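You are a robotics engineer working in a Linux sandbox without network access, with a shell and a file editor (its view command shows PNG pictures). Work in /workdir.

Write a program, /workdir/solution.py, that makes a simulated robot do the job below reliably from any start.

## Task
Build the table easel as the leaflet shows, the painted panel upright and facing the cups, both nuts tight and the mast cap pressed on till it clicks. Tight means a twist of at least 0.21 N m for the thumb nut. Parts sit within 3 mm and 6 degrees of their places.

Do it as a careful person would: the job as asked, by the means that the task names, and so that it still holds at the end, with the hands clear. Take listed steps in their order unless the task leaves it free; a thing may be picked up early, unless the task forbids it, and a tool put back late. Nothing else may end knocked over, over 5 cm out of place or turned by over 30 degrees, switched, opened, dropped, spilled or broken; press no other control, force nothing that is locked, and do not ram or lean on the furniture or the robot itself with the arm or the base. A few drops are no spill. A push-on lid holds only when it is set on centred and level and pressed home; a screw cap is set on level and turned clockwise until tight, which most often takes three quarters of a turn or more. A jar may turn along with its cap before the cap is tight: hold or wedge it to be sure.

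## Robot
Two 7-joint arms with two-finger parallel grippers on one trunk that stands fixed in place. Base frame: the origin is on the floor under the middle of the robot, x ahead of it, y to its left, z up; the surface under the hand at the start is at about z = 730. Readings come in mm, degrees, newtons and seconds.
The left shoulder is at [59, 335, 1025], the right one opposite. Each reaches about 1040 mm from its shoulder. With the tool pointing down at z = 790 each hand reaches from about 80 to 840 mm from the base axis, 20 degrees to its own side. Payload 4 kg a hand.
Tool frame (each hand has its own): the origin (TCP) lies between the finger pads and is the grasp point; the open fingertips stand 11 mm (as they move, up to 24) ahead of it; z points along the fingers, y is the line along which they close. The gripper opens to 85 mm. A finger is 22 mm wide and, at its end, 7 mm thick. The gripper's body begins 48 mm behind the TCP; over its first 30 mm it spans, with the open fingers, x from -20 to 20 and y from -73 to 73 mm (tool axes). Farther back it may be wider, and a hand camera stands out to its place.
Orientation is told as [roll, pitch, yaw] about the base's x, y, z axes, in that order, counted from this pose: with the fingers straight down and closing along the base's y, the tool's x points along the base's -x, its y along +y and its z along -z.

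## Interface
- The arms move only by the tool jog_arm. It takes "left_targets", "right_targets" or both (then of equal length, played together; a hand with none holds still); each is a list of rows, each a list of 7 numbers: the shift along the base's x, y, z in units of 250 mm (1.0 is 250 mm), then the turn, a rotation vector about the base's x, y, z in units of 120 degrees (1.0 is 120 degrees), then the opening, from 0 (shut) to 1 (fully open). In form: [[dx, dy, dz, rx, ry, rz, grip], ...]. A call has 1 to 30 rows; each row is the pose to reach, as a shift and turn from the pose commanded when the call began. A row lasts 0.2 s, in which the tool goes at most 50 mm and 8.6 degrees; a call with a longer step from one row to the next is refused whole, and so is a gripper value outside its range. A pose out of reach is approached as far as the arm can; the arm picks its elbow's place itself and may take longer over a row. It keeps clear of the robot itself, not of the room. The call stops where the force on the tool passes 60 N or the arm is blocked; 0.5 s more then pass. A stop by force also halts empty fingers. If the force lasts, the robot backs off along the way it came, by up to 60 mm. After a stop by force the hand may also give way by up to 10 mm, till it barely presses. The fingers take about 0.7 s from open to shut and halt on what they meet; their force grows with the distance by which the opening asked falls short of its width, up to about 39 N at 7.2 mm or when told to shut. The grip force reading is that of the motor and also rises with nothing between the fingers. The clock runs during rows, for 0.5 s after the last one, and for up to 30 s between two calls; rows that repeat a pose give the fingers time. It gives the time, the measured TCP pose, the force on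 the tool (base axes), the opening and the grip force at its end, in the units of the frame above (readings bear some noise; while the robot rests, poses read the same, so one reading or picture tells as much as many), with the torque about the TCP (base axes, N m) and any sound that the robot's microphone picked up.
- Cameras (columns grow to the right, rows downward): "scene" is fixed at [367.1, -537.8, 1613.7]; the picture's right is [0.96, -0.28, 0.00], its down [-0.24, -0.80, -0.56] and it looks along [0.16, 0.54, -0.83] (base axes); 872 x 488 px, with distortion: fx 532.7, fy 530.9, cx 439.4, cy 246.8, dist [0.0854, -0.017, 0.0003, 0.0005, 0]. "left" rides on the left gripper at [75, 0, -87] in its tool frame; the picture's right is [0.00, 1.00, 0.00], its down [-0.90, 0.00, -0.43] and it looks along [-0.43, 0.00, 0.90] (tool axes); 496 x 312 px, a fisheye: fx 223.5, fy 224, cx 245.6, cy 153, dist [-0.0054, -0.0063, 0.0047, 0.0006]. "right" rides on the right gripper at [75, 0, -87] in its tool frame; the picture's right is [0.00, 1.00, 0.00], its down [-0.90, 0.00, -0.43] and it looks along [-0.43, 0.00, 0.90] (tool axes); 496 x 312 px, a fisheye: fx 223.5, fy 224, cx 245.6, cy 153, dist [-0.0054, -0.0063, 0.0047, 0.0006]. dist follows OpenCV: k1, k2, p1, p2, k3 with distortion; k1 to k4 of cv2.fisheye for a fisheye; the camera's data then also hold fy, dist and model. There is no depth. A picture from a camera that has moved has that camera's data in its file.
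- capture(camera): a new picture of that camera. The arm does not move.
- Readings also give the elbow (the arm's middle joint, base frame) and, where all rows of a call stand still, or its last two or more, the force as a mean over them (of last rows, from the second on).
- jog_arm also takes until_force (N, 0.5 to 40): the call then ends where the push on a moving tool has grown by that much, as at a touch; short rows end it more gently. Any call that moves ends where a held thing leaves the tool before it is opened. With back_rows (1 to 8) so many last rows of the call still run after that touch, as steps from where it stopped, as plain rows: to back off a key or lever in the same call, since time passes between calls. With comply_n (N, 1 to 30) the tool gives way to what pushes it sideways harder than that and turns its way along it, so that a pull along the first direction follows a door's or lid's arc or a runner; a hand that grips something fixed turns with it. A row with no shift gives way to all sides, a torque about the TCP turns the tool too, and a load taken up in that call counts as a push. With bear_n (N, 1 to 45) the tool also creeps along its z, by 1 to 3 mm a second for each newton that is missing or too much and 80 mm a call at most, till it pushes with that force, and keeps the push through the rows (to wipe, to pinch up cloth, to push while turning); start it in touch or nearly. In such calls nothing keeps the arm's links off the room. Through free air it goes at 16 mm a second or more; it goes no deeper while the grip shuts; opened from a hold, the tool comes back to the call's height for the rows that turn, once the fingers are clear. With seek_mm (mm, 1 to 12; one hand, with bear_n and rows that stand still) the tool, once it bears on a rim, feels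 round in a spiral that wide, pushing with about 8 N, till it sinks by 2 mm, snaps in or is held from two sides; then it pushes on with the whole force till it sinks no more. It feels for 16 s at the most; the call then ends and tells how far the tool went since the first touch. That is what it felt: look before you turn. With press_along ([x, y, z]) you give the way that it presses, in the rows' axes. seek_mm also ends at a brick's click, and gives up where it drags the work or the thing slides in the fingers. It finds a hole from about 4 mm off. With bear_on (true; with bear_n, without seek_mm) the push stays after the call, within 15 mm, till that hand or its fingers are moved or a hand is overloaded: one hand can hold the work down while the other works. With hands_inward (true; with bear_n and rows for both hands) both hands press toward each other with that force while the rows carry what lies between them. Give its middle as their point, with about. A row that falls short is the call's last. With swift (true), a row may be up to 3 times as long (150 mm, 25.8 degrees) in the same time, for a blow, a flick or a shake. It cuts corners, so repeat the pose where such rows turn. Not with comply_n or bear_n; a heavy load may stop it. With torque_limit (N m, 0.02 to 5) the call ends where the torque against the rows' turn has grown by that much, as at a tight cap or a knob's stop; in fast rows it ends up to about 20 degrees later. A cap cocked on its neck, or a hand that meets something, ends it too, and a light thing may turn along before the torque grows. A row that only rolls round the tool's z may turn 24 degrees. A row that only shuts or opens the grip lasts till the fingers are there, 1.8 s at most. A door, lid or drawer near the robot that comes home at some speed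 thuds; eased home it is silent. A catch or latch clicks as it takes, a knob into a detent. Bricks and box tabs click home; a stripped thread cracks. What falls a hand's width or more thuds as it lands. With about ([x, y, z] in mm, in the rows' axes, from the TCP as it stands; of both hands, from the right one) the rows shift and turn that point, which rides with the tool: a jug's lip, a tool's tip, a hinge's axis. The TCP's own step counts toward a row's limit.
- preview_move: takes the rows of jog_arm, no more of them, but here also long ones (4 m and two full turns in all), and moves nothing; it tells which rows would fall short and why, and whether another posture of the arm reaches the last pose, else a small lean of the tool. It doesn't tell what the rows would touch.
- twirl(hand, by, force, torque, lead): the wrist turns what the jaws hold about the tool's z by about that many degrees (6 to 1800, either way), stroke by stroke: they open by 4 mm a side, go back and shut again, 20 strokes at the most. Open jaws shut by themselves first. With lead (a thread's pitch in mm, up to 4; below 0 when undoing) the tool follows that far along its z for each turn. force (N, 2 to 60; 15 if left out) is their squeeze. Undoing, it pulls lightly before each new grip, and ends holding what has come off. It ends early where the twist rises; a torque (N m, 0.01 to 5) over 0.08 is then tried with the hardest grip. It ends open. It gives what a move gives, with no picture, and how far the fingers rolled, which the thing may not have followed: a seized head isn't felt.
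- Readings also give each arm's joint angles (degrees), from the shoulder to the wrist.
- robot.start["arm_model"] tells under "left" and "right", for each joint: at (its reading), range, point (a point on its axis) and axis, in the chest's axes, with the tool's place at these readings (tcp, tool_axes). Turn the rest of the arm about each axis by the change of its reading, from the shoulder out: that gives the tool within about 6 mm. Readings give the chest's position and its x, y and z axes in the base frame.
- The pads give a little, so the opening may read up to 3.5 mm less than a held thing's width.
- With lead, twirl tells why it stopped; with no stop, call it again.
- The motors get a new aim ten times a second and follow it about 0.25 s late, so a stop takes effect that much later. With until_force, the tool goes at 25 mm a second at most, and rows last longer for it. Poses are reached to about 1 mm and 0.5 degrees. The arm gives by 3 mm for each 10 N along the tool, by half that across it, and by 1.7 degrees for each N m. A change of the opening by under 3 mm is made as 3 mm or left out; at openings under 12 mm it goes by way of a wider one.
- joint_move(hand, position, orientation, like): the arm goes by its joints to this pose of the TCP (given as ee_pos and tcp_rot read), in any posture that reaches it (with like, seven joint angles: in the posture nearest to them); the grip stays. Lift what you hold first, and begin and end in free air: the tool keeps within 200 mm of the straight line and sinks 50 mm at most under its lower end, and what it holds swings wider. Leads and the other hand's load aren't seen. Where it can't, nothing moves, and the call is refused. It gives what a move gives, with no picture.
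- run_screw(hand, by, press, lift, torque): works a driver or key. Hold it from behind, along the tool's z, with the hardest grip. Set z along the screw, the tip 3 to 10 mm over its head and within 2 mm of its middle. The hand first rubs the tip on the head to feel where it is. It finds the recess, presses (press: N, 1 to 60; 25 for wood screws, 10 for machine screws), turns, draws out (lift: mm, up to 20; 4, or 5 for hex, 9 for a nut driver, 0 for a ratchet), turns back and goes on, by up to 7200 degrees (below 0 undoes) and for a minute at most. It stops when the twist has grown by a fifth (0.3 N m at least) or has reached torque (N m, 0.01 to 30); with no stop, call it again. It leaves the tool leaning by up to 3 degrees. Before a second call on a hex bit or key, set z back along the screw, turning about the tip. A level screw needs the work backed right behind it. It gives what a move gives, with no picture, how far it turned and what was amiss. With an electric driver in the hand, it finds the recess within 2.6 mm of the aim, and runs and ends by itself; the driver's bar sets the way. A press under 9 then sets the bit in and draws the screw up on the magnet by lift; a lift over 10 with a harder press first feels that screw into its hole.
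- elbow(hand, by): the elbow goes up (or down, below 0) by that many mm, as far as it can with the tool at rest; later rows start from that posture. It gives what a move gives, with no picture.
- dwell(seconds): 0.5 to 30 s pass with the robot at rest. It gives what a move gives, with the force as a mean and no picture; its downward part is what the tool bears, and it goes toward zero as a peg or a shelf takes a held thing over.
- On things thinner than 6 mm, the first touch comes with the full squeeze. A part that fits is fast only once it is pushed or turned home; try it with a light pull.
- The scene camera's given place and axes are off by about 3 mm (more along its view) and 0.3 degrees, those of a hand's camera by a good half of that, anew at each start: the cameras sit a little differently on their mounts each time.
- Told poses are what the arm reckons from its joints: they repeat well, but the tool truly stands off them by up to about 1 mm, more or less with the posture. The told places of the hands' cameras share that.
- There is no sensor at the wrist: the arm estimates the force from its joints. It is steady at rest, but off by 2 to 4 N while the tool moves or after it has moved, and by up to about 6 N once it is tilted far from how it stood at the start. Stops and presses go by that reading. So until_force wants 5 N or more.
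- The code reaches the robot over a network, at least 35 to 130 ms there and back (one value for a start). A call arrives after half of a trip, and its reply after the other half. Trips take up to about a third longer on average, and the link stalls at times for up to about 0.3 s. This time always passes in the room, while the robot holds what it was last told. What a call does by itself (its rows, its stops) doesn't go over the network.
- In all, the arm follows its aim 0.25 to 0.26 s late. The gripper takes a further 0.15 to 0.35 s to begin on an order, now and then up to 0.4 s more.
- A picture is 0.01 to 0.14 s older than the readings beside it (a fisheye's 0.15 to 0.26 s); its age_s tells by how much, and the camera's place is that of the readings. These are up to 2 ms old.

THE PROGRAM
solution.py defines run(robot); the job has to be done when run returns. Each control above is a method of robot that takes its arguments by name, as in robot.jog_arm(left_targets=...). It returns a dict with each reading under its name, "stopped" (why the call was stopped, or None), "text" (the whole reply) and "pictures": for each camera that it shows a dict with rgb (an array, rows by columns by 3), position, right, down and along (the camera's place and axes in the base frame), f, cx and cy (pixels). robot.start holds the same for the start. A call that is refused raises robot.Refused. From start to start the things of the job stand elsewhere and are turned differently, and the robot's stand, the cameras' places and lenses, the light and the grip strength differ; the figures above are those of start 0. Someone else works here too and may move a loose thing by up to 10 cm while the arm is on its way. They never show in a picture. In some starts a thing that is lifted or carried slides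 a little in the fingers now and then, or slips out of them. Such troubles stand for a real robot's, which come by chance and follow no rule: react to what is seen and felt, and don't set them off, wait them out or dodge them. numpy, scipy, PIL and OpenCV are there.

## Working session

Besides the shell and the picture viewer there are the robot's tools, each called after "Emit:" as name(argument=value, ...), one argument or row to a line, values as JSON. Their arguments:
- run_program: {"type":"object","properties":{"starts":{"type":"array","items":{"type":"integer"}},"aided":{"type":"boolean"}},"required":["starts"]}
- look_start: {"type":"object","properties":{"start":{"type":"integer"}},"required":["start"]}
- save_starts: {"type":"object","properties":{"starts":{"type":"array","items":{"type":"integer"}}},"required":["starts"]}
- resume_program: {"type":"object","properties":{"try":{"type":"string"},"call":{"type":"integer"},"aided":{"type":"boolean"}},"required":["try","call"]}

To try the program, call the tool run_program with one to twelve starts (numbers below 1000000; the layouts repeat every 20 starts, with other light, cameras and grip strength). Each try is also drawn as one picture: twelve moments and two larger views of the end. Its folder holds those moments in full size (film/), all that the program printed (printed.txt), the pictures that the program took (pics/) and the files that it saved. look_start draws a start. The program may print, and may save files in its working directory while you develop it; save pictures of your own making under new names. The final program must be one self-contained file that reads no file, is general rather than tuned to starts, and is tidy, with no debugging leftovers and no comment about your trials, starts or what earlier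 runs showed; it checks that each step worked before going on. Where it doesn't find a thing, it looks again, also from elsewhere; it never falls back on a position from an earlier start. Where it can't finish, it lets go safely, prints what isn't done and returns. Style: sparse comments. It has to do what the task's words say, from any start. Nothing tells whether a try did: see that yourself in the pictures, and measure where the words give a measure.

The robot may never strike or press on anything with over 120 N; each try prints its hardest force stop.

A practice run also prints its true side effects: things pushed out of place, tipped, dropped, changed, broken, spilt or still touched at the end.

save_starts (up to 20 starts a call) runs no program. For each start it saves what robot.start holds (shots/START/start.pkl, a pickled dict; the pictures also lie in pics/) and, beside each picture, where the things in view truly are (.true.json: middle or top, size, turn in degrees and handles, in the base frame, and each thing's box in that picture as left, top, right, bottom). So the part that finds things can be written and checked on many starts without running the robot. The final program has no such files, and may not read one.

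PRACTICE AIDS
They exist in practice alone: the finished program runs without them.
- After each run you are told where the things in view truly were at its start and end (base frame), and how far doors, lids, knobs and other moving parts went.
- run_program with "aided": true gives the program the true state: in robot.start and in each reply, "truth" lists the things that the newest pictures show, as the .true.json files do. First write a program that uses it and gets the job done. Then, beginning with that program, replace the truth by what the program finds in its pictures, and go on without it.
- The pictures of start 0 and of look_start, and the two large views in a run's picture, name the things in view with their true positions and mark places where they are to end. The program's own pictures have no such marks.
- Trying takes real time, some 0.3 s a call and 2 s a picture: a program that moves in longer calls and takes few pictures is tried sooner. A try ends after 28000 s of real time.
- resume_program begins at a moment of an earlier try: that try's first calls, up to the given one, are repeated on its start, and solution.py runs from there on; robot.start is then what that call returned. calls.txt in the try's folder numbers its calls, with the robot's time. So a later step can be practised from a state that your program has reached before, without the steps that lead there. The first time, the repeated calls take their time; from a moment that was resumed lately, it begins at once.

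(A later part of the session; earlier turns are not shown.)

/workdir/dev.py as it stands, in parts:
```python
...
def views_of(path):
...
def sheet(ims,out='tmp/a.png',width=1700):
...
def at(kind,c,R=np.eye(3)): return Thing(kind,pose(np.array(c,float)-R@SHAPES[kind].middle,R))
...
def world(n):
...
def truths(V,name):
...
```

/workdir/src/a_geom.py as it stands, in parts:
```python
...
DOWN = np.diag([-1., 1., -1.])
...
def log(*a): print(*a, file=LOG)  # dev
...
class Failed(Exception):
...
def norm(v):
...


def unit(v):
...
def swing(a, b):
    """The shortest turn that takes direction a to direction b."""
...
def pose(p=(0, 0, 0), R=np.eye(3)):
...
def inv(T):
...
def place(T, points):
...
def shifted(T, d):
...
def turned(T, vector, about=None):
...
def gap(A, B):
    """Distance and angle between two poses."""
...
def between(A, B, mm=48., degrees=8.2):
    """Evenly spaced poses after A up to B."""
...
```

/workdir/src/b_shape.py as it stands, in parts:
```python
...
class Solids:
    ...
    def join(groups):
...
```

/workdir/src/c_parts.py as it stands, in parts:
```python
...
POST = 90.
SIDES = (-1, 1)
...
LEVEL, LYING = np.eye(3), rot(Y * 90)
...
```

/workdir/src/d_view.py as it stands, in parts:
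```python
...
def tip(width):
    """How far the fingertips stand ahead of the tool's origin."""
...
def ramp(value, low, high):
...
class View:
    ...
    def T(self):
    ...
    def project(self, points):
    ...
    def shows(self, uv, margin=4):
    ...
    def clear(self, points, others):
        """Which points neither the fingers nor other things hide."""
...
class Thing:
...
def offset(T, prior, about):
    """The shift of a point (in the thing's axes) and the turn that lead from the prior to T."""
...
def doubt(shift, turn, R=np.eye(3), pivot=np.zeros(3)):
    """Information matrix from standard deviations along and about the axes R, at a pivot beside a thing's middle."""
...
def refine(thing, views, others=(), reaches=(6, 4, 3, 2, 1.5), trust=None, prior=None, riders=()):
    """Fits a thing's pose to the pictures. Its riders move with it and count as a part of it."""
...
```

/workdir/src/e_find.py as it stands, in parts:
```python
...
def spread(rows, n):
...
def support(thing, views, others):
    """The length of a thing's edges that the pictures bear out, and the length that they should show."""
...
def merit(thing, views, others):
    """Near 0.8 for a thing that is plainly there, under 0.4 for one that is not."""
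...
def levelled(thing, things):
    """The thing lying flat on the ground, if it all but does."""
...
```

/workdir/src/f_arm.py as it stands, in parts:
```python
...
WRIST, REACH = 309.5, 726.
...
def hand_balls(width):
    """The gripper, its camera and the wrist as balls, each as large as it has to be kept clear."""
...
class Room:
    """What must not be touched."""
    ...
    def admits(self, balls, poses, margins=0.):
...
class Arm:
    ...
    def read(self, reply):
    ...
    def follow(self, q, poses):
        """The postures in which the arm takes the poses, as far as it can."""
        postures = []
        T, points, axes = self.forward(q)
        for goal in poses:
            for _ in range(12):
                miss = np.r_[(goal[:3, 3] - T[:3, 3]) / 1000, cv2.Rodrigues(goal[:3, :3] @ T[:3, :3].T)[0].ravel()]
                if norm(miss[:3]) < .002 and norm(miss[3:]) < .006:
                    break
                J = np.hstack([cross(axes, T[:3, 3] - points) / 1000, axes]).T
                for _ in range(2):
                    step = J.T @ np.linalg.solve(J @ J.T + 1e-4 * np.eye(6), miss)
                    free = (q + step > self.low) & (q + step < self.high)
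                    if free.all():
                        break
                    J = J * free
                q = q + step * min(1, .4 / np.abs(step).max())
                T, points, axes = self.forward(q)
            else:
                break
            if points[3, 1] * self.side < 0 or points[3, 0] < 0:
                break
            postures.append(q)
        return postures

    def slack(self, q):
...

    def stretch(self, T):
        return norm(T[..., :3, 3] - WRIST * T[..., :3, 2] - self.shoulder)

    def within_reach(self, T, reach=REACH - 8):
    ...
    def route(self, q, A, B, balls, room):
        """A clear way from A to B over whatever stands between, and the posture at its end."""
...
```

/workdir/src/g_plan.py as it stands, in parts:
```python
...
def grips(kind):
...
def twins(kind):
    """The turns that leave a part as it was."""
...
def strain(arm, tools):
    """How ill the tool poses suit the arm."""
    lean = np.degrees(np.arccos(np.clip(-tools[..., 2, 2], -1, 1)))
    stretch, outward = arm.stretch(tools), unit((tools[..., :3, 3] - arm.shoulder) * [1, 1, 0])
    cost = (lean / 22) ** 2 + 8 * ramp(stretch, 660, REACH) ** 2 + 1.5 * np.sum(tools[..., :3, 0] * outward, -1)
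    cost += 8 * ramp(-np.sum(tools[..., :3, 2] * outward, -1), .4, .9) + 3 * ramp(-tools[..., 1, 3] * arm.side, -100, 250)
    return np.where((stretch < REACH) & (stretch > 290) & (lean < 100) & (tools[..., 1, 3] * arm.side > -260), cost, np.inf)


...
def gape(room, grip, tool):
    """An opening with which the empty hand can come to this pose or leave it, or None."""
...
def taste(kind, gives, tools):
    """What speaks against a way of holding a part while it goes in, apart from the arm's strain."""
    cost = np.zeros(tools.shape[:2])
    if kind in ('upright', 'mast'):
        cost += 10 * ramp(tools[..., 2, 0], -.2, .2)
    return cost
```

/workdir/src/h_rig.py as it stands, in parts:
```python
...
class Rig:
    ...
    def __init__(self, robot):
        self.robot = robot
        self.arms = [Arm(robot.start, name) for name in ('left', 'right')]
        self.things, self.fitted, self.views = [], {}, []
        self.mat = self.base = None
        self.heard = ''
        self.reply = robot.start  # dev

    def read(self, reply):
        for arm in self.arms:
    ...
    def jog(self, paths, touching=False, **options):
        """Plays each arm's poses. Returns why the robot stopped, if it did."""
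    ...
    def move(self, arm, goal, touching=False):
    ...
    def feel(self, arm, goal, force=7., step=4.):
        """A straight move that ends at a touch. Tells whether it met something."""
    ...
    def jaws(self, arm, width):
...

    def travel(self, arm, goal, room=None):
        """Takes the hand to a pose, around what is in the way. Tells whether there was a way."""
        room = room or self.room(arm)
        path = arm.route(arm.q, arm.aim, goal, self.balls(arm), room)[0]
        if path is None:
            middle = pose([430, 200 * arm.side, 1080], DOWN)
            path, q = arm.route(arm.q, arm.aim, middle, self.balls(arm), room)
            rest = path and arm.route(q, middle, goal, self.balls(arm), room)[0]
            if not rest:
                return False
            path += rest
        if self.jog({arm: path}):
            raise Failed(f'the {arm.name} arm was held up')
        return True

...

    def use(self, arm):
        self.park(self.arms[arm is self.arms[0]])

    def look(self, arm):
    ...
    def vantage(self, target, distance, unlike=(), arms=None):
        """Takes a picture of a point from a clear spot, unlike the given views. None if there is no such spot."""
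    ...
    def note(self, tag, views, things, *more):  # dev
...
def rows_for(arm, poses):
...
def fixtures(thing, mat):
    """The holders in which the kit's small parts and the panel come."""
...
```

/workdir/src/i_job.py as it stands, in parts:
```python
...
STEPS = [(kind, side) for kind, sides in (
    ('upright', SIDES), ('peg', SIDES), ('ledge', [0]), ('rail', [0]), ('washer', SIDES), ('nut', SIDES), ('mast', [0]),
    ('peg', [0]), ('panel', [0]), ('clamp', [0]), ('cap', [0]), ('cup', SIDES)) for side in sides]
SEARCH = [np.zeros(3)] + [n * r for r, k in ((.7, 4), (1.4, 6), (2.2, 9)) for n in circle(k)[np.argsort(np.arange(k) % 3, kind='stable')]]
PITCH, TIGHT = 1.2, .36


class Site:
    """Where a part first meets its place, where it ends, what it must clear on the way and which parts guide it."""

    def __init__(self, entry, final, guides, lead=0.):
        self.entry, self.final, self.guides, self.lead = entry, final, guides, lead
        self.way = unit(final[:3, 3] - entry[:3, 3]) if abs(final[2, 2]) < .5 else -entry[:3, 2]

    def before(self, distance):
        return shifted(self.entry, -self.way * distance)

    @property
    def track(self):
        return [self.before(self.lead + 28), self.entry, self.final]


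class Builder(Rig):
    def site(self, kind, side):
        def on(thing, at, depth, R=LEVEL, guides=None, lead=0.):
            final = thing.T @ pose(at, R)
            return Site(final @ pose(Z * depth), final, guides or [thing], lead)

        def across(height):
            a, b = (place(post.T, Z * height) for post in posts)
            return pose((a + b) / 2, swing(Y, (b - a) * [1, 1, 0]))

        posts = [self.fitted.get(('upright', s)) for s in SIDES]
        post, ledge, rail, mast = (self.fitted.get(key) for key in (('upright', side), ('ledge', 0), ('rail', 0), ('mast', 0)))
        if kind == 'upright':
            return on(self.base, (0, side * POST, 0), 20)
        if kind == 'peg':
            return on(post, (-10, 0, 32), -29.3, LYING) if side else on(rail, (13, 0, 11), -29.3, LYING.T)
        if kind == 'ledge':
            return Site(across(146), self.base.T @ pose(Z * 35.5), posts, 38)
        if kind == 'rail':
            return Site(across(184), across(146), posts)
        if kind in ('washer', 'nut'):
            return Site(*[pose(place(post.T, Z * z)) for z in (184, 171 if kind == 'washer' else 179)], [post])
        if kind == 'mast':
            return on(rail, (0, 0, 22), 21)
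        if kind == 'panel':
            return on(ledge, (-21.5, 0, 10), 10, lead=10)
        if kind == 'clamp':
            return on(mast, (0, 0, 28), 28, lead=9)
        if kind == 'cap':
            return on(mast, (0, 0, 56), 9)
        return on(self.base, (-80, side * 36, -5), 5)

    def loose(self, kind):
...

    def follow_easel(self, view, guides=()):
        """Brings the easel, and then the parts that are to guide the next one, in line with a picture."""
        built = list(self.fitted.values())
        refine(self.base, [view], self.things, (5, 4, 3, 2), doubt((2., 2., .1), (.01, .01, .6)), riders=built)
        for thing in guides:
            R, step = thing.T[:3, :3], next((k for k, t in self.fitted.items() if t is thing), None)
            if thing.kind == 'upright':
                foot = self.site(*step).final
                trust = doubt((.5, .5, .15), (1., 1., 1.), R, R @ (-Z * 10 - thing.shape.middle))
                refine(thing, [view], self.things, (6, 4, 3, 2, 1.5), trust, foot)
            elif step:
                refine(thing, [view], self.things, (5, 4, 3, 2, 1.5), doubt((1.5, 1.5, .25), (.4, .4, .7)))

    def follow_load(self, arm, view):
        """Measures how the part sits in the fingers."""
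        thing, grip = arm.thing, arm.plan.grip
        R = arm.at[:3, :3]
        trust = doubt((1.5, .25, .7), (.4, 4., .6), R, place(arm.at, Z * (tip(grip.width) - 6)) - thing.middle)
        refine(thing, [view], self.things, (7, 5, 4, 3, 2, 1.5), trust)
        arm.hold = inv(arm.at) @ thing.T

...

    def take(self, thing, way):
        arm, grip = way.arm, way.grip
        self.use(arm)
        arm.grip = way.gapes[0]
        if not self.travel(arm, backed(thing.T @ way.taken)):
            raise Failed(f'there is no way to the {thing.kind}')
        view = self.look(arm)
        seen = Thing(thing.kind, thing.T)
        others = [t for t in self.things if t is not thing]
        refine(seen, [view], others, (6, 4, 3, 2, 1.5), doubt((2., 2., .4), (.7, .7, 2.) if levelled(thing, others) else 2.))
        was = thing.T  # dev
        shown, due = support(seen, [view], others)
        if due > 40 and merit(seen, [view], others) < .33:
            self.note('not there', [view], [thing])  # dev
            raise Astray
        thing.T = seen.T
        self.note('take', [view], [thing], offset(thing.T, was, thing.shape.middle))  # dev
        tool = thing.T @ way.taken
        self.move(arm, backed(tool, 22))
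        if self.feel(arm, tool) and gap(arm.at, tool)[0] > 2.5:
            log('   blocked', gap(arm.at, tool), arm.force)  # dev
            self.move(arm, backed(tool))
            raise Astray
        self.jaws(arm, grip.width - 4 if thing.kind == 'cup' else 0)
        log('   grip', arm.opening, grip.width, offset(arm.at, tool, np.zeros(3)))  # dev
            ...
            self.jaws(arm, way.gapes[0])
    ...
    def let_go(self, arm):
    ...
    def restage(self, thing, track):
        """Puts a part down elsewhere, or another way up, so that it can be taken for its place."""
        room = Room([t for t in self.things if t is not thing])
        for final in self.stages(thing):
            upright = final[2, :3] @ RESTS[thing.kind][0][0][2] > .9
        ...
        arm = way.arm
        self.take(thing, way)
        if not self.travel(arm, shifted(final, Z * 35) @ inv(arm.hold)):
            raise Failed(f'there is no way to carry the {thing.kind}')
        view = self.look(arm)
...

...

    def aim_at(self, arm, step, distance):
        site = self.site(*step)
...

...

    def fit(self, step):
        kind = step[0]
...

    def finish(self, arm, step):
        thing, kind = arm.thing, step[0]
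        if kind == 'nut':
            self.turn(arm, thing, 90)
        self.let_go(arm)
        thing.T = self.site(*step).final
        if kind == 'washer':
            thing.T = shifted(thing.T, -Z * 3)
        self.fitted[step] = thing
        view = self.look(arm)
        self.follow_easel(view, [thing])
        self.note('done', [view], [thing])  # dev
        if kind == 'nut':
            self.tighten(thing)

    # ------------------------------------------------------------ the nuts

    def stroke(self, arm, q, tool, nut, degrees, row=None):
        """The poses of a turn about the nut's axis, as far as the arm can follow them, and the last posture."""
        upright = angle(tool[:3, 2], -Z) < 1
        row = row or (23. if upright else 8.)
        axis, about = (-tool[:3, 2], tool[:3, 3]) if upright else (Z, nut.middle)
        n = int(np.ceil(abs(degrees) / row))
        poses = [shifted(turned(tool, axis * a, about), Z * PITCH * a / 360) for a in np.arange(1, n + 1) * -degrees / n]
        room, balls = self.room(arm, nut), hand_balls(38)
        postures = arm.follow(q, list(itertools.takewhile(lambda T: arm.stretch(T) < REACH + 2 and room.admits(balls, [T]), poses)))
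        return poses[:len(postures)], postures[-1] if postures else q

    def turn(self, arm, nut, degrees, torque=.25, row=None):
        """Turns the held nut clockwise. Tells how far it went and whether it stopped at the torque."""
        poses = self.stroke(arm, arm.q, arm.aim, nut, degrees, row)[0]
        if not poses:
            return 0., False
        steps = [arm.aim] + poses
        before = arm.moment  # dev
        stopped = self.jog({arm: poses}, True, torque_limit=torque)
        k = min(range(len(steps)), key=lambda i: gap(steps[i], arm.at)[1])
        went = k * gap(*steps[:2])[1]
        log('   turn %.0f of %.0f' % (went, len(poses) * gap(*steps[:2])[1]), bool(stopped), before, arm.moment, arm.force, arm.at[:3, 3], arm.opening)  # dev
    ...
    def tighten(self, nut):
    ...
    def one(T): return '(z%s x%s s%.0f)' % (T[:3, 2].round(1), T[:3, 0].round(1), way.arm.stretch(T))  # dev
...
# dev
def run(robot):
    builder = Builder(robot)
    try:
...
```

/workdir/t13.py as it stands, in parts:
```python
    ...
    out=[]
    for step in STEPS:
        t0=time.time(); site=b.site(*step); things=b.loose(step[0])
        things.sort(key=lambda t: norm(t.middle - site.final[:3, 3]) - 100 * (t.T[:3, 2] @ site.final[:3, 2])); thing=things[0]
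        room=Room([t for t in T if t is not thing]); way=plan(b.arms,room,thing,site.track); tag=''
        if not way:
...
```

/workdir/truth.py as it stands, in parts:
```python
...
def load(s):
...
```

```bash
cd /workdir
python - <<'E'
def sub(f,a,b,n=1):
    s=open(f).read(); assert s.count(a)>=1,(f,a); open(f,'w').write(s.replace(a,b) if n==0 else s.replace(a,b,n))
def cut(f,a,b,new):
    s=open(f).read(); i=s.index(a); j=s.index(b,i); open(f,'w').write(s[:i]+new+s[j:])
f='src/f_arm.py'
sub(f,'''    def stretch(self, T):
''','''    def at_ease(self, q):
        """Whether a posture at the resting pose is near the usual one."""
        return q is not None and np.abs(q - self.home)[3:6].max() < .45 and abs(q[2] - self.home[2]) < .9

    def stretch(self, T):
''')
f='src/g_plan.py'
sub(f,'''        cost += 10 * ramp(tools[..., 2, 0], -.2, .2)
''','''        cost += 10 * ramp(tools[..., 2, 0], -.2, .2)
    if kind in ('nut', 'cap'):
        cost += 25 * (1 + tools[..., 2, 2])
''')
f='src/h_rig.py'
cut(f,'    def travel(self','    def use(self','''    def travel(self, arm, goal):
        """Takes the hand to a pose, around what is in the way. Tells whether there was a way."""
        room, balls = self.room(arm), self.balls(arm)
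        path, q = arm.route(arm.q, arm.aim, goal, balls, room)
        if path is None:
            middle = pose([430, 200 * arm.side, 1100], arm.rest[:3, :3])
            path, q = arm.route(arm.q, arm.aim, middle, balls, room)
            more, q = arm.route(q, middle, goal, balls, room) if path else (None, None)
            if not more:
                return False
            path += more
        said = self.robot.preview_move(**{f'{arm.name}_targets': rows_for(arm, spread(np.array(path), 30))})['text']  # dev
        began = self.reply['t']  # dev
        stopped = self.jog({arm: path})
        if stopped or np.abs(q - arm.q).max() > .2 or 'row' in said or self.reply['t'] - began > .3 * len(path) + 2: log('   travel', arm.name, len(path), '%.1fs' % (self.reply['t'] - began), np.degrees(q).round(), np.degrees(arm.q).round(), said[:200])  # dev
        if stopped:
            raise Failed(f'the {arm.name} arm was held up')
        return True

    def park(self, arm):
        if gap(arm.aim, arm.rest)[0] > 20 and not self.travel(arm, arm.rest):
            self.move(arm, arm.within_reach(shifted(arm.aim, Z * max(0, arm.rest[2, 3] - arm.aim[2, 3]))))
        if gap(arm.aim, arm.rest)[0] > 20 or not arm.at_ease(arm.q):
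            began, q = self.reply['t'], arm.q  # dev
            angles = Rotation.from_matrix(arm.rest[:3, :3] @ DOWN).as_euler('xyz', degrees=True)
            self.read(self.robot.joint_move(hand=arm.name, position=arm.rest[:3, 3].tolist(), orientation=angles.tolist(),
                                            like=np.degrees(arm.home).tolist()))
            arm.aim = arm.rest
            log('   unwound', arm.name, np.degrees(q).round(), np.degrees(arm.q).round(), '%.1fs' % (self.reply['t'] - began), gap(arm.at, arm.aim))  # dev

    def unwind(self):
        """Rests an arm whose elbow or wrist has drifted into an awkward posture."""
        for arm in self.arms:
            if not arm.at_ease(arm.route(arm.q, arm.aim, arm.rest, self.balls(arm), self.room(arm))[1]):
                self.park(arm)

''')
f='src/i_job.py'
cut(f,'class Site:','class Builder','''class Site:
    """Where a part first meets its place and where it ends, and which parts guide it.

    Over the last `lead` mm before that it is already between other parts; `front` is an offset to come in from.
    """

    def __init__(self, entry, final, guides, lead=0., front=None):
        self.entry, self.final, self.guides, self.lead = entry, final, guides, lead
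        self.way = unit(final[:3, 3] - entry[:3, 3])
        self.track = [self.before(lead + 28), entry, final]
        if front is not None:
            self.track.insert(0, shifted(self.track[0], front))

    def before(self, distance):
        return shifted(self.entry, -self.way * distance)

    def short(self, thing):
        """How far a part still has to go."""
        return self.way @ (self.final[:3, 3] - thing.T[:3, 3])


''')
sub(f,'''        def on(thing, at, depth, R=LEVEL, guides=None, lead=0.):
            final = thing.T @ pose(at, R)
            return Site(final @ pose(Z * depth), final, guides or [thing], lead)
''','''        def on(thing, at, depth, R=LEVEL, **more):
            final = thing.T @ pose(at, R)
            return Site(final @ pose(Z * depth), final, [thing], **more)
''')
sub(f,"return Site(across(146), self.base.T @ pose(Z * 35.5), posts, 38)","return Site(across(146), across(35.5), posts, 38)")
sub(f,"on(ledge, (-21.5, 0, 10), 10, lead=10)","on(ledge, (-21.5, 0, 10), 10, lead=10, front=ledge.T[:3, 0] * -45)")
cut(f,'    def follow_easel','    def follow_load','''    def follow_easel(self, views, guides=()):
        """Brings the easel, and then the parts that are to guide the next one, in line with the pictures."""
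        built = list(self.fitted.values())
        refine(self.base, views, self.things, (5, 4, 3, 2), doubt((2., 2., .1), (.01, .01, .6)), riders=built)
        for thing in guides:
            R, step = thing.T[:3, :3], next((k for k, t in self.fitted.items() if t is thing), None)
            if thing.kind == 'upright':
                trust = doubt((.5, .5, .15), (1., 1., 1.), R, R @ (-Z * 10 - thing.shape.middle))
                refine(thing, views, self.things, (6, 4, 3, 2, 1.5), trust, self.site(*step).final)
            elif step:
                refine(thing, views, self.things, (5, 4, 3, 2, 1.5), doubt((1.5, 1.5, .25), (.4, .4, .7)))

''')
cut(f,'    def aim_at','    def fit(','''    def bring(self, arm, T, touching=False):
        self.move(arm, T @ inv(arm.hold), touching)

    def sight(self, arm, step, views):
        """Measures the held part and its place, with a new picture and the earlier ones that still hold."""
        views.append(self.look(arm))
        old, hold = self.site(*step), arm.hold  # dev
        self.follow_load(arm, views[-1])
        self.follow_easel(views, self.site(*step).guides)
        site = self.site(*step)  # dev
        self.note('sight', views[-1:], [arm.thing] + site.guides, 'hold', offset(arm.hold, hold, np.zeros(3)).round(1), 'site', offset(site.entry, old.entry, np.zeros(3)).round(1))  # dev
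        return self.site(*step)

    def approach(self, arm, step):
        """Carries the held part to just before its place, looking past it on the way."""
        site, views = self.site(*step), []
        tool = site.track[0] @ inv(arm.hold)
        past = shifted(tool, X * -55 if step[0] == 'ledge' else (tool[:3, 0] @ site.way * site.way - tool[:3, 0]) * 35)
        ahead = step[0] not in ('peg', 'panel') and arm.stretch(past) < REACH and self.travel(arm, past)
        if not ahead and not self.travel(arm, tool):
            raise Failed(f'there is no way to carry the {step[0]}')
        site = self.sight(arm, step, views)
        if step[0] == 'panel':
            self.bring(arm, shifted(site.track[1], site.entry[:3, 0] * 2))
            site = self.sight(arm, step, views)
            self.feel(arm, shifted(site.before(4), site.entry[:3, 0] * 2) @ inv(arm.hold))
            return site
        self.bring(arm, site.before(site.lead + 9))
        site = self.sight(arm, step, views)
        if site.lead:
            self.feel(arm, site.before(4) @ inv(arm.hold))
        return site

    def insert(self, arm, step):
        """Brings the held part into its place. Where it catches, it is drawn back and tried a little to the side."""
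        thing, site = arm.thing, self.approach(arm, step)
        for attempt, aside in enumerate(SEARCH):
            aside = swing(Z, site.way) @ aside
            start, inside, nearly, home = (shifted(T, aside + site.way * d) @ inv(arm.hold) for T, d in (
                (site.entry, -3), (site.entry, 3), (site.final, -2), (site.final, 1)))
            if thing.kind == 'ledge':
                entered = self.sweep(arm, step, SIDES[attempt % 2])
            elif thing.kind == 'peg':
                self.move(arm, start)
                entered = self.probe(arm, step, shifted(inside, site.way * 1.5))
            else:
                self.move(arm, start)
                entered = True
            if entered:
                if thing.kind == 'ledge':
                    nearly, home = (shifted(site.final, site.way * d) @ inv(arm.hold) for d in (-2, 1))
                path = between(arm.aim, inside, 1.5) if thing.kind not in ('ledge', 'peg') else [arm.aim]
                stopped = self.jog({arm: path + between(path[-1], nearly, 5) + between(nearly, home, 1.5)}, True, until_force=7)
                off = thing.T[:3, 3] - site.final[:3, 3] + site.way * site.short(thing)  # dev
                log('   try', attempt, bool(stopped), 'left %.1f' % site.short(thing), 'off', off.round(1), arm.force, arm.moment)  # dev
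                if site.short(thing) < (5.5 if thing.kind == 'cap' else 2.5):
                    return
            self.bring(arm, shifted(thing.T, site.way * (site.way @ (site.before(3)[:3, 3] - thing.T[:3, 3]))), True)
            if attempt % 3 == 1 or thing.kind in ('ledge', 'peg'):
                site = self.sight(arm, step, [])
        raise Failed(f'the {thing.kind} does not go in')

    def probe(self, arm, step, tool):
        """Starts a peg in its hole. The loose easel yields before much is felt, so a picture has to tell."""
        site = self.site(*step)
        guide = Thing(site.guides[0].kind, site.guides[0].T)
        before = arm.force  # dev
        stopped = self.feel(arm, tool, 5, 1.5)
        view = self.look(arm)
        self.follow_load(arm, view)
        others = [t for t in self.things if t is not site.guides[0]]
        refine(guide, [view], others, (8, 6, 4, 3, 2), doubt((4., 1., .3), (.5, 1., .5), self.base.T[:3, :3]))
        depth = site.way @ (arm.thing.T[:3, 3] - site.entry[:3, 3] - guide.middle + site.guides[0].middle)
        self.note('probe', [view], [arm.thing, guide], stopped, 'depth %.1f' % depth, guide.middle - site.guides[0].middle, arm.force - before)  # dev
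        return depth > 2.3

    def sweep(self, arm, step, side):
        """Rests the ledge on the posts, a little off, and draws it across: they lean till their edges catch in the holes."""
        site, thing = self.site(*step), arm.thing
        way = site.entry[:3, :3] @ [-1, side, 0]
        lean = site.entry[:3, 1] * LEAN
        self.bring(arm, turned(shifted(site.before(3), way * -1.5), lean))
        self.feel(arm, shifted(arm.aim, site.way * 6), 5, 1.)
        log('   landed %.1f' % (site.short(thing) - 110.5), arm.force, arm.moment)  # dev
        self.jog({arm: between(arm.aim, shifted(arm.aim, way * SWEEP + site.way), 1.5)}, True)
        log('   swept %.1f' % (site.short(thing) - 110.5), arm.force, arm.moment)  # dev
        depth = site.way @ ((arm.aim @ arm.hold)[:3, 3] - site.entry[:3, 3])
        self.jog({arm: between(arm.aim, site.before(-depth - 1) @ inv(arm.hold), 2, 1.5)}, True)
        log('   back %.1f' % (site.short(thing) - 110.5), arm.force, arm.moment)  # dev
        stopped = self.feel(arm, site.before(-8) @ inv(arm.hold), 6, 2.)
        view = self.look(arm)
        self.follow_load(arm, view)
        depths = [site.way @ (place(thing.T, Y * s * POST) - site.entry[:3, 3]) for s in SIDES]
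        self.note('swept', [view], [thing], stopped, np.array(depths), arm.force, arm.moment)  # dev
        return min(depths) > 3

''')
sub(f,"                room = Room([t for t in self.things if t is not thing])\n                way = plan","                self.unwind()\n                room = Room([t for t in self.things if t is not thing])\n                way = plan")
cut(f,'    def finish','    # ------------------------------------------------------------ the nuts','''    def finish(self, arm, step):
        thing, kind = arm.thing, step[0]
        if kind == 'nut':
            self.turn(arm, thing, 90)
        if kind == 'cap' and 'snap' not in self.heard:
            self.feel(arm, shifted(arm.aim, -Z * 7), 10, 1.5)
            log('   pushed', self.site(*step).short(thing), arm.force)  # dev
        self.let_go(arm)
        thing.T = self.site(*step).final
        if kind == 'washer':
            thing.T = shifted(thing.T, -Z * 3)
        self.fitted[step] = thing
        view = self.look(arm)
        was = thing.T  # dev
        self.follow_easel([view], [thing])
        self.note('done', [view], [thing], offset(thing.T, was, thing.shape.middle).round(1))  # dev
        if kind == 'nut':
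            self.tighten(thing)
        if kind == 'cap' and 'snap' not in self.heard:
            self.press(arm, thing)

    def press(self, arm, cap):
        """Presses the cap home with the fingertips."""
        arm.grip = 3
        top, R = place(cap.T, Z * sum(cap.shape.dome)), arm.aim[:3, :3]
        tool = pose(top - R[:, 2] * tip(3), R)
        self.move(arm, shifted(tool, Z * 15))
        self.jaws(arm, 3)
        for force in (20, 40):
            self.feel(arm, shifted(tool, -Z * 20), force, 2.5)
            log('   pressed', arm.at[2, 3] - tool[2, 3], arm.force)  # dev
            self.move(arm, shifted(tool, Z * 8))
            if 'snap' in self.heard:
                break
        self.move(arm, arm.within_reach(shifted(tool, Z * 50)))
        self.note('pressed', [self.look(arm)], [cap])  # dev

''')
sub(f,"                self.take(thing, way)\n                self.insert","                self.take(thing, way)\n                self.heard = ''\n                self.insert")
sub(f,"PITCH, TIGHT = 1.2, .36\n","PITCH, TIGHT = 1.2, .36\nLEAN, SWEEP = 3., 6.\n")
sub(f,"        for step in STEPS:\n            self.fit(step)\n","        for step in STEPS:\n            if step[0] in SKIP or step in SKIP: continue  # dev\n            self.fit(step)\n")
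sub(f,"            self.views = []\n\n\ndef describe","            self.views = []\n        for arm in self.arms:\n            self.park(arm)\n\n\ndef describe")
sub(f,"def run(robot):\n","SKIP = ()  # dev\ndef run(robot):\n    exec(open('/workdir/trial.py').read(), globals(), dict(robot=robot))  # dev\n")
E
python - <<'E'
import pickle
print({round(pickle.load(open('/workdir/shots/%d/start.pkl'%n,'rb'))['left_ee_pos'][0],1):n for n in range(20)})
E
cat > all13.sh <<'E'
#!/bin/bash
python t13.py 0 2 4 6 8 10 12 14 16 18 > tmp/p0.txt 2>&1 &
python t13.py 1 3 5 7 9 11 13 15 17 19 > tmp/p1.txt 2>&1; wait; sort -n tmp/p0.txt tmp/p1.txt
E
chmod +x all13.sh; time ./all13.sh
```

```text
{485.8: 0, 510.0: 1, 478.2: 2, 537.3: 3, 444.1: 4, 489.9: 5, 482.6: 6, 493.1: 7, 509.9: 8, 453.8: 9, 454.6: 10, 449.4: 11, 433.2: 12, 487.6: 13, 523.0: 14, 486.1: 17, 501.3: 16, 517.5: 18, 483.2: 19}
   no route left [ 460.  510. 1100.]
   no route left [ 460.  510. 1100.]
   no route left [ 460.  510. 1100.]
   no route left [ 460.  510. 1100.]
   no route left [ 460.  510. 1100.]
   no route left [ 460.  510. 1100.]
   no route left [ 460.  510. 1100.]
   no route left [ 654.85    7.94 1029.5 ]
   no route left [ 654.89    7.03 1029.55]
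   no route left [ 654.95    7.9  1029.41]
   no route left [ 703.54   88.54 1029.7 ]
   no route left [ 710.7   195.02 1029.78]
   no route right [ 460. -510. 1100.]
   no route right [ 460. -510. 1100.]
   no route right [ 460. -510. 1100.]
   no route right [ 460. -510. 1100.]
   no route right [ 460. -510. 1100.]
   no route right [ 460. -510. 1100.]
   no route right [ 660.72  -35.08 1029.86]
   no route right [ 709.08  -94.64 1029.59]
0 nut-1:/0,300(0s) nut1:/0,300(0s) peg0:FAIL(4s)
1 nut-1:/0,300(0s) nut1:/0,300(0s)
2 upright-1:R(1s) upright1:R(0s) nut-1:/0,300(0s) nut1:/0,300(0s) cup-1:FAIL(3s)
3 upright1:FAIL(1s) nut-1:/0,300(0s) nut1:/0,300(0s) cup1:FAIL(9s)
4 peg1:R(1s) nut-1:/0,300(0s) nut1:/0,300(1s)
5 upright1:R(1s) nut-1:/0,300(0s) nut1:/0,300(0s)
6 upright1:R(1s) nut-1:/0,300(0s) nut1:/0,300(0s)
7 washer1:FAIL(2s) nut-1:/7,160(0s) nut1:/0,300(0s) peg0:FAIL(4s)
8 nut-1:/0,300(0s) nut1:/0,300(0s)
9 nut-1:/0,300(1s) nut1:/0,300(1s) peg0:FAIL(4s)
10 upright1:FAIL(1s) nut-1:/0,300(0s) nut1:/0,300(0s)
11 upright-1:R(3s) rail0:FAIL(2s) washer-1:FAIL(2s) washer1:FAIL(2s) nut-1:FAIL/NOWRENCH(13s) nut1:FAIL/NOWRENCH(13s) mast0:FAIL(17s) peg0:FAIL(11s) panel0:FAIL(13s) cap0:FAIL(15s) cup-1:FAIL(8s) cup1:FAIL(8s)
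12 upright1:R(1s) nut-1:/0,300(0s) nut1:/0,300(0s)
13 ledge0:R(1s) nut-1:/7,160(0s) nut1:/0,300(0s) peg0:FAIL(4s)
14 upright-1:R(1s) ledge0:FAIL(1s) nut-1:/7,120(0s) nut1:/7,120(0s) peg0:FAIL(3s)
15 upright-1:R(1s) nut-1:/0,300(0s) nut1:/0,300(0s)
16 ledge0:FAIL(0s) nut-1:/14,90(0s) nut1:/0,300(0s) peg0:FAIL(3s)
17 nut-1:/7,160(0s) nut1:/0,300(0s) peg0:FAIL(4s)
18 upright-1:R(2s) upright1:R(1s) nut-1:/0,300(0s) nut1:/0,300(1s)
19 upright1:FAIL(3s) ledge0:R(0s) nut-1:/0,300(0s) nut1:/0,300(0s)
real	3m16.880s
user	4m36.812s
sys	0m0.312s
```

```bash
cd /workdir && cat > t13.py <<'E'
# offline test of the whole motion logic with perfect knowledge: t13.py layouts (one = verbose)
import dev
from dev import *
VERB=len(sys.argv)<3
out=[]
def say(*a):
    s=' '.join(map(str,a))
    if VERB:
        if not s.startswith(('   try','   grip','   turn','   landed','   swept','   back','   p')): print(s)
    elif s.startswith('restage'): out.append('R:'+s.split()[1])
    elif s.startswith('   wrench') and ' 0 300' not in s: out.append('w%s/%s'%tuple(s.split()[2:4]))
dev.log=say
class Robot:
    def preview_move(s,**k): return {'text':''}
    def joint_move(s,hand,position,orientation,like):
        a=[a for a in s.b.arms if a.name==hand][0]; s.b.reply['t']+=np.degrees(np.abs(a.q-a.home).max())/20+1; a.q=a.home; a.at=a.rest; s.b.resets+=1
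class Sim(Builder):
    resets=0; spun=0
    def read(s,r): pass
    def jog(s,paths,touching=False,**o):
        for a,p in paths.items():
            Q=a.follow(a.q,p); s.reply['t']+=.2*len(p)+.8
            if 'torque_limit' in o:
                s.spun+=len(p)*gap(a.aim,p[0])[1]
            if len(Q)<len(p): say('SHORT',len(Q),len(p),np.degrees(a.q).round(),p[-1][:3,3],a.stretch(p[-1])); out.append('SHORT'); return 'out of reach'
            if a.thing or not touching:
                room=Room([t for t in s.things if t is not a.thing and t is not s.target])
                if not room.admits(hand_balls(round(a.opening if a.thing else a.grip)),p,-1): say('HIT',p[-1][:3,3]); out.append('HIT:%s'%s.target.kind)
            a.q,a.aim,a.at=Q[-1],p[-1],p[-1]
            if a.thing: a.thing.T=a.at@a.hold
            if 'torque_limit' in o and s.spun>2100: return 'torque'
        return ''
    def jaws(s,a,w): a.grip=w; a.opening=max(w,s.width); s.reply['t']+=1.3
    def look(s,a): s.pics+=1
    def note(s,*a): pass
    def follow_load(s,*a): pass
    def follow_easel(s,*a): pass
    def inspect(s,t,n):
        for _ in range(n): s.vantage(t.middle,130+t.shape.radius)
    def confirm(s,thing,view): pass
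    def take(s,thing,way): s.width=way.grip.width; s.target=thing; s.spun=0; Builder.take(s,thing,way)
    def probe(s,arm,step,tool): s.feel(arm,tool); return True
    def recover(s,t): raise Failed('astray')
    def verify(s,*a): pass
for n in map(int,sys.argv[1:]):
    V,T,O=world(n); r=Robot(); r.start=pickle.load(open('shots/%d/start.pkl'%n,'rb')); b=r.b=Sim(r); b.things=T; b.mat=T[0]; b.base=T[1]; b.pics=0; b.target=T[0]; out.clear(); t0=time.time()
    for t in truths(V,'cup'):
        if sum(q.kind=='cup' for q in T)<2 and all(norm(q.middle-t['centre'])>15 for q in T): T.append(at('cup',t['centre']))
    for t in list(T): T+=fixtures(t,b.mat)
    if hasattr(b,'prepare'): b.prepare()
    for step in STEPS:
        try: b.fit(step)
        except Failed as e:
            say('FAIL',step,e); out.append('FAIL:%s%d(%s)'%(*step,str(e)[:24]))
            th=next((a.thing for a in b.arms if a.thing),None) or b.fitted.get(step) or b.loose(step[0])[0]; th.T=b.site(*step).final; b.fitted[step]=th
            for a in b.arms: a.thing=None; a.q,a.aim,a.at=a.home,a.rest,a.rest
    print(n,O[:2],'t%d p%d u%d cpu%d'%(b.reply['t'],b.pics,b.resets,time.time()-t0),*out,flush=True)
E
python - <<'E'
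def sub(f,a,b,n=1):
    s=open(f).read(); assert s.count(a)>=1,(f,a); open(f,'w').write(s.replace(a,b) if n==0 else s.replace(a,b,n))
def cut(f,a,b,new):
    s=open(f).read(); i=s.index(a); j=s.index(b,i); open(f,'w').write(s[:i]+new+s[j:])
f='/workdir/src/i_job.py'
cut(f,'        view = self.look(arm)\n        seen = Thing','        tool = thing.T @ way.taken\n','        self.confirm(thing, self.look(arm))\n')
sub(f,'    def take(self, thing, way):','''    def confirm(self, thing, view):
        """Makes sure that a thing is still there, and measures its place once more."""
        seen, others = Thing(thing.kind, thing.T), [t for t in self.things if t is not thing]
        refine(seen, [view], others, (6, 4, 3, 2, 1.5), doubt((2., 2., .4), (.7, .7, 2.) if levelled(thing, others) else 2.))
        if support(seen, [view], others)[1] > 40 and merit(seen, [view], others) < .33:
            self.note('not there', [view], [thing])  # dev
            raise Astray
        was = thing.T  # dev
        thing.T = seen.T
        self.note('take', [view], [thing], offset(thing.T, was, thing.shape.middle).round(1))  # dev

    def take(self, thing, way):''')
E
python t13.py 3
```

```text
plan ('upright', -1) left w20 [ 0.  0. 80.] c6.3 (z[-0.5  0.  -0.9] x[-0.9 -0.   0.5] s607) (z[ 0.9 -0.  -0.5] x[-0.5  0.  -0.9] s346) (34, 34)
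FAIL ('upright', 1) there is no way to take the upright
plan ('peg', -1) left w15.6 [  0.   0. -12.] c14.8 (z[ 0.4 -0.  -0.9] x[-0.9  0.  -0.4] s438) (z[ 0.4 -0.  -0.9] x[-0.9  0.  -0.4] s452) (29.6, 29.6)
plan ('peg', 1) left w15.6 [  0.   0. -12.] c14.8 (z[ 0.4  0.  -0.9] x[-0.9 -0.  -0.4] s483) (z[ 0.4 -0.  -0.9] x[-0.9  0.  -0.4] s373) (29.6, 29.6)
plan ('ledge', 0) left w50 [ -7. -23.  10.] c9.8 (z[-0.  0. -1.] x[0. 1. 0.] s385) (z[-0. -0. -1.] x[ 0.  1. -0.] s547) (64, 64)
plan ('rail', 0) left w26 [ 0.  0. 11.] c5.3 (z[-0.  0. -1.] x[-1.  0.  0.] s452) (z[-0. -0. -1.] x[ 0.  1. -0.] s578) (40, 40)
plan ('washer', -1) left w22 [0. 0. 2.] c31.6 (z[ 0.1 -0.  -1. ] x[-1.   0.3 -0.1] s450) (z[ 0.1 -0.1 -1. ] x[-0.9  0.5 -0.1] s580) (36, 36)
plan ('washer', 1) left w22 [0. 0. 2.] c31.6 (z[ 0.1 -0.  -1. ] x[-1.   0.3 -0.1] s490) (z[ 0.1 -0.  -1. ] x[-1.   0.  -0.1] s527) (36, 36)
plan ('nut', -1) right w27.2 [0.  0.  8.5] c13.6 (z[ 0.1  0.1 -1. ] x[-0.7 -0.7 -0.1] s322) (z[ 0.1  0.1 -1. ] x[-0.7 -0.7 -0.1] s651) (41.2, 41.2)
   wrench left 0 300 120
   unwound left [  8.  53. -83.  42.  59. 113. -65.] [-44.  20. -29.  75.  10.  87. 136.] 11.0s (0.0, 0.0)
plan ('nut', 1) left w27.2 [0.  0.  8.5] c13.6 (z[ 0.1 -0.1 -1. ] x[-0.7  0.7 -0.1] s686) (z[ 0.1 -0.  -1. ] x[-1.   0.3 -0.1] s532) (41.2, 41.2)
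SHORT 1 2 [ -21.   85. -131.   85.   89.  124.  174.] [ 555.77  253.46 1025.93] 569.4383750903875
FAIL ('nut', 1) the left arm was held up
plan ('mast', 0) left w22 [ 0.  0. 32.] c8.7 (z[-0.5  0.  -0.9] x[ 0.9  0.  -0.5] s564) (z[ 0.9 -0.  -0.5] x[ 0.5 -0.   0.9] s300) (36, 36)
   unwound left [111. -47.  80.  77.  48. 106. 102.] [-44.  20. -29.  75.  10.  87. 136.] 8.7s (0.0, 0.0)
plan ('peg', 0) left w15.6 [  0.   0. -12.] c15.3 (z[-0.1 -0.  -1. ] x[-1.  -0.   0.1] s642) (z[-0.1 -0.3 -1. ] x[-1.   0.   0.1] s616) (24.6, 29.6)
plan ('panel', 0) left w4 [  0.  36. 138.] c14.7 (z[ 0.1 -0.3 -1. ] x[ 0.   1.  -0.3] s653) (z[-0.  -0.3 -1. ] x[ 0.   1.  -0.3] s540) (18, 18)
plan ('clamp', 0) left w40 [-12.   0.   6.] c7.6 (z[ 0.1 -0.5 -0.9] x[ 0.2 -0.9  0.5] s631) (z[ 0. -0. -1.] x[-1.  0. -0.] s588) (54, 54)
   unwound left [-66.  42. -91.  75.  43. 102. 106.] [-44.  20. -29.  75.  10.  87. 136.] 4.1s (0.0, 0.0)
plan ('cap', 0) left w21 [0. 0. 7.] c13.9 (z[ 0.1  0.6 -0.8] x[-0.1  0.8  0.6] s407) (z[ 0.2 -0.8 -0.6] x[-0.2  0.6 -0.8] s473) (35, 35)
   unwound left [  21.   46.  105.   78.  -48.  109. -170.] [-44.  20. -29.  75.  10.  87. 136.] 16.3s (0.0, 0.0)
plan ('cup', -1) right w38 [ 0.  0. 18.] c7.1 (z[ 0.2  0.1 -1. ] x[-0.8 -0.5 -0.3] s443) (z[ 0.2  0.1 -1. ] x[-0.8 -0.5 -0.3] s544) (52, 52)
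plan ('cup', 1) left w38 [ 0.  0. 18.] c7.1 (z[ 0.2 -0.2 -1. ] x[-0.7  0.7 -0.3] s575) (z[ 0.2 -0.1 -1. ] x[-0.8  0.5 -0.3] s370) (52, 52)
3 [-50. 100.] t543 p74 u4 cpu10 FAIL:upright1(there is no way to take ) SHORT FAIL:nut1(the left arm was held up)
```

```bash
cd /workdir && python - <<'E'
def sub(f,a,b,n=1):
    s=open(f).read(); assert s.count(a)>=1,(f,a); open(f,'w').write(s.replace(a,b) if n==0 else s.replace(a,b,n))
def cut(f,a,b,new):
    s=open(f).read(); i=s.index(a); j=s.index(b,i); open(f,'w').write(s[:i]+new+s[j:])
f='/workdir/src/f_arm.py'
cut(f,'                for _ in range(2):\n','                q = q + step','                step = J.T @ np.linalg.solve(J @ J.T + 1e-4 * np.eye(6), miss)\n')
sub(f,"            if points[3, 1] * self.side < 0 or points[3, 0] < 0:\n","            if self.slack(q) < 1 or points[3, 1] * self.side < 0 or points[3, 0] < 0:\n")
sub('/workdir/src/g_plan.py',"(stretch > 290)","(stretch > 270)")
E
cat > t14.py <<'E'
from dev import *
class R: pass
print([(n,*world(n)[2][:2].astype(int)) for n in range(20)])
for n in (0,14,16):
  V,T,O=world(n); r=R(); r.start=pickle.load(open('shots/%d/start.pkl'%n,'rb')); b=Builder(r); b.things=T; b.mat=T[0]; b.base=T[1]
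  for t in list(T): T+=fixtures(t,b.mat)
  for a in b.arms: a.q=a.home; a.aim=a.at=a.rest
  for step in STEPS[:11]:
    th=b.loose(step[0])[0]; th.T=b.site(*step).final; b.fitted[step]=th
    if step[0]=='nut': th.T=shifted(th.T,-Z*7)
  thing=b.loose('peg')[0]; site=b.site('peg',0); room=Room([t for t in T if t is not thing]); print(n,O)
  res=[]
  for g in grips('peg'):
    for tw in twins('peg'):
        G=site.final@tw@g.T
        s=min(a.stretch(site.before(5)@tw@g.T) for a in b.arms)
        if s<735 and G[2,2]<-.1 and gape(room,g,G): res.append((round(s),g.spot[2],round(g.T[2,3],1),G[:3,2].round(2),G[:3,0].round(2),round(g.cost),any(gape(room,g,thing.T@t2@g.T) for t2 in twins('peg'))))
  res.sort(key=lambda r:r[0]); print(len(res))
  for x in [r for r in res if r[-1]][:6]+res[:2]: print('  ',*x)
E
python t14.py
```

```text
[(0, 50, 0), (1, 0, 0), (2, 0, 100), (3, -50, 100), (4, -100, -100), (5, -50, 0), (6, -50, 0), (7, 50, 50), (8, -50, -50), (9, 50, 100), (10, -100, 100), (11, -50, -50), (12, -50, 0), (13, 50, 50), (14, 100, -50), (15, 0, 0), (16, 100, 50), (17, 50, 50), (18, 0, 50), (19, -50, 100)]
0 [50.  0.  0.]
0
14 [100. -50.   0.]
0
16 [100.  50.   0.]
0
```

```bash
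cd /workdir && cat > t15.py <<'E'
from dev import *
ims=[]
for path in sorted(glob.glob('runs/0*/pics.pkl')):
    if path.split('/')[1][:3] not in ('004','005','008','009','010'): continue
    try: V=views_of(path)
    except Exception as e: continue
    for v in V:
        if v is None or not v.truth: continue
        for t in v.truth:
            if 'peg' in t['name']:
                c=np.array(t['centre'],float); d=norm(c-v.T[:3,3]); uv=v.project(c[None])
                if d<150 and v.shows(uv,25)[0]: ims.append((d,v.rgb,uv[0]))
ims.sort(key=lambda a:a[0]); print([int(a[0]) for a in ims])
sheet([cv2.resize(cv2.getRectSubPix(a[1],(100,100),tuple(a[2])),None,fx=4,fy=4,interpolation=cv2.INTER_CUBIC) for a in ims[:8]])
E
python t15.py
```

```text
[112, 116, 141, 145, 149, 149]
```

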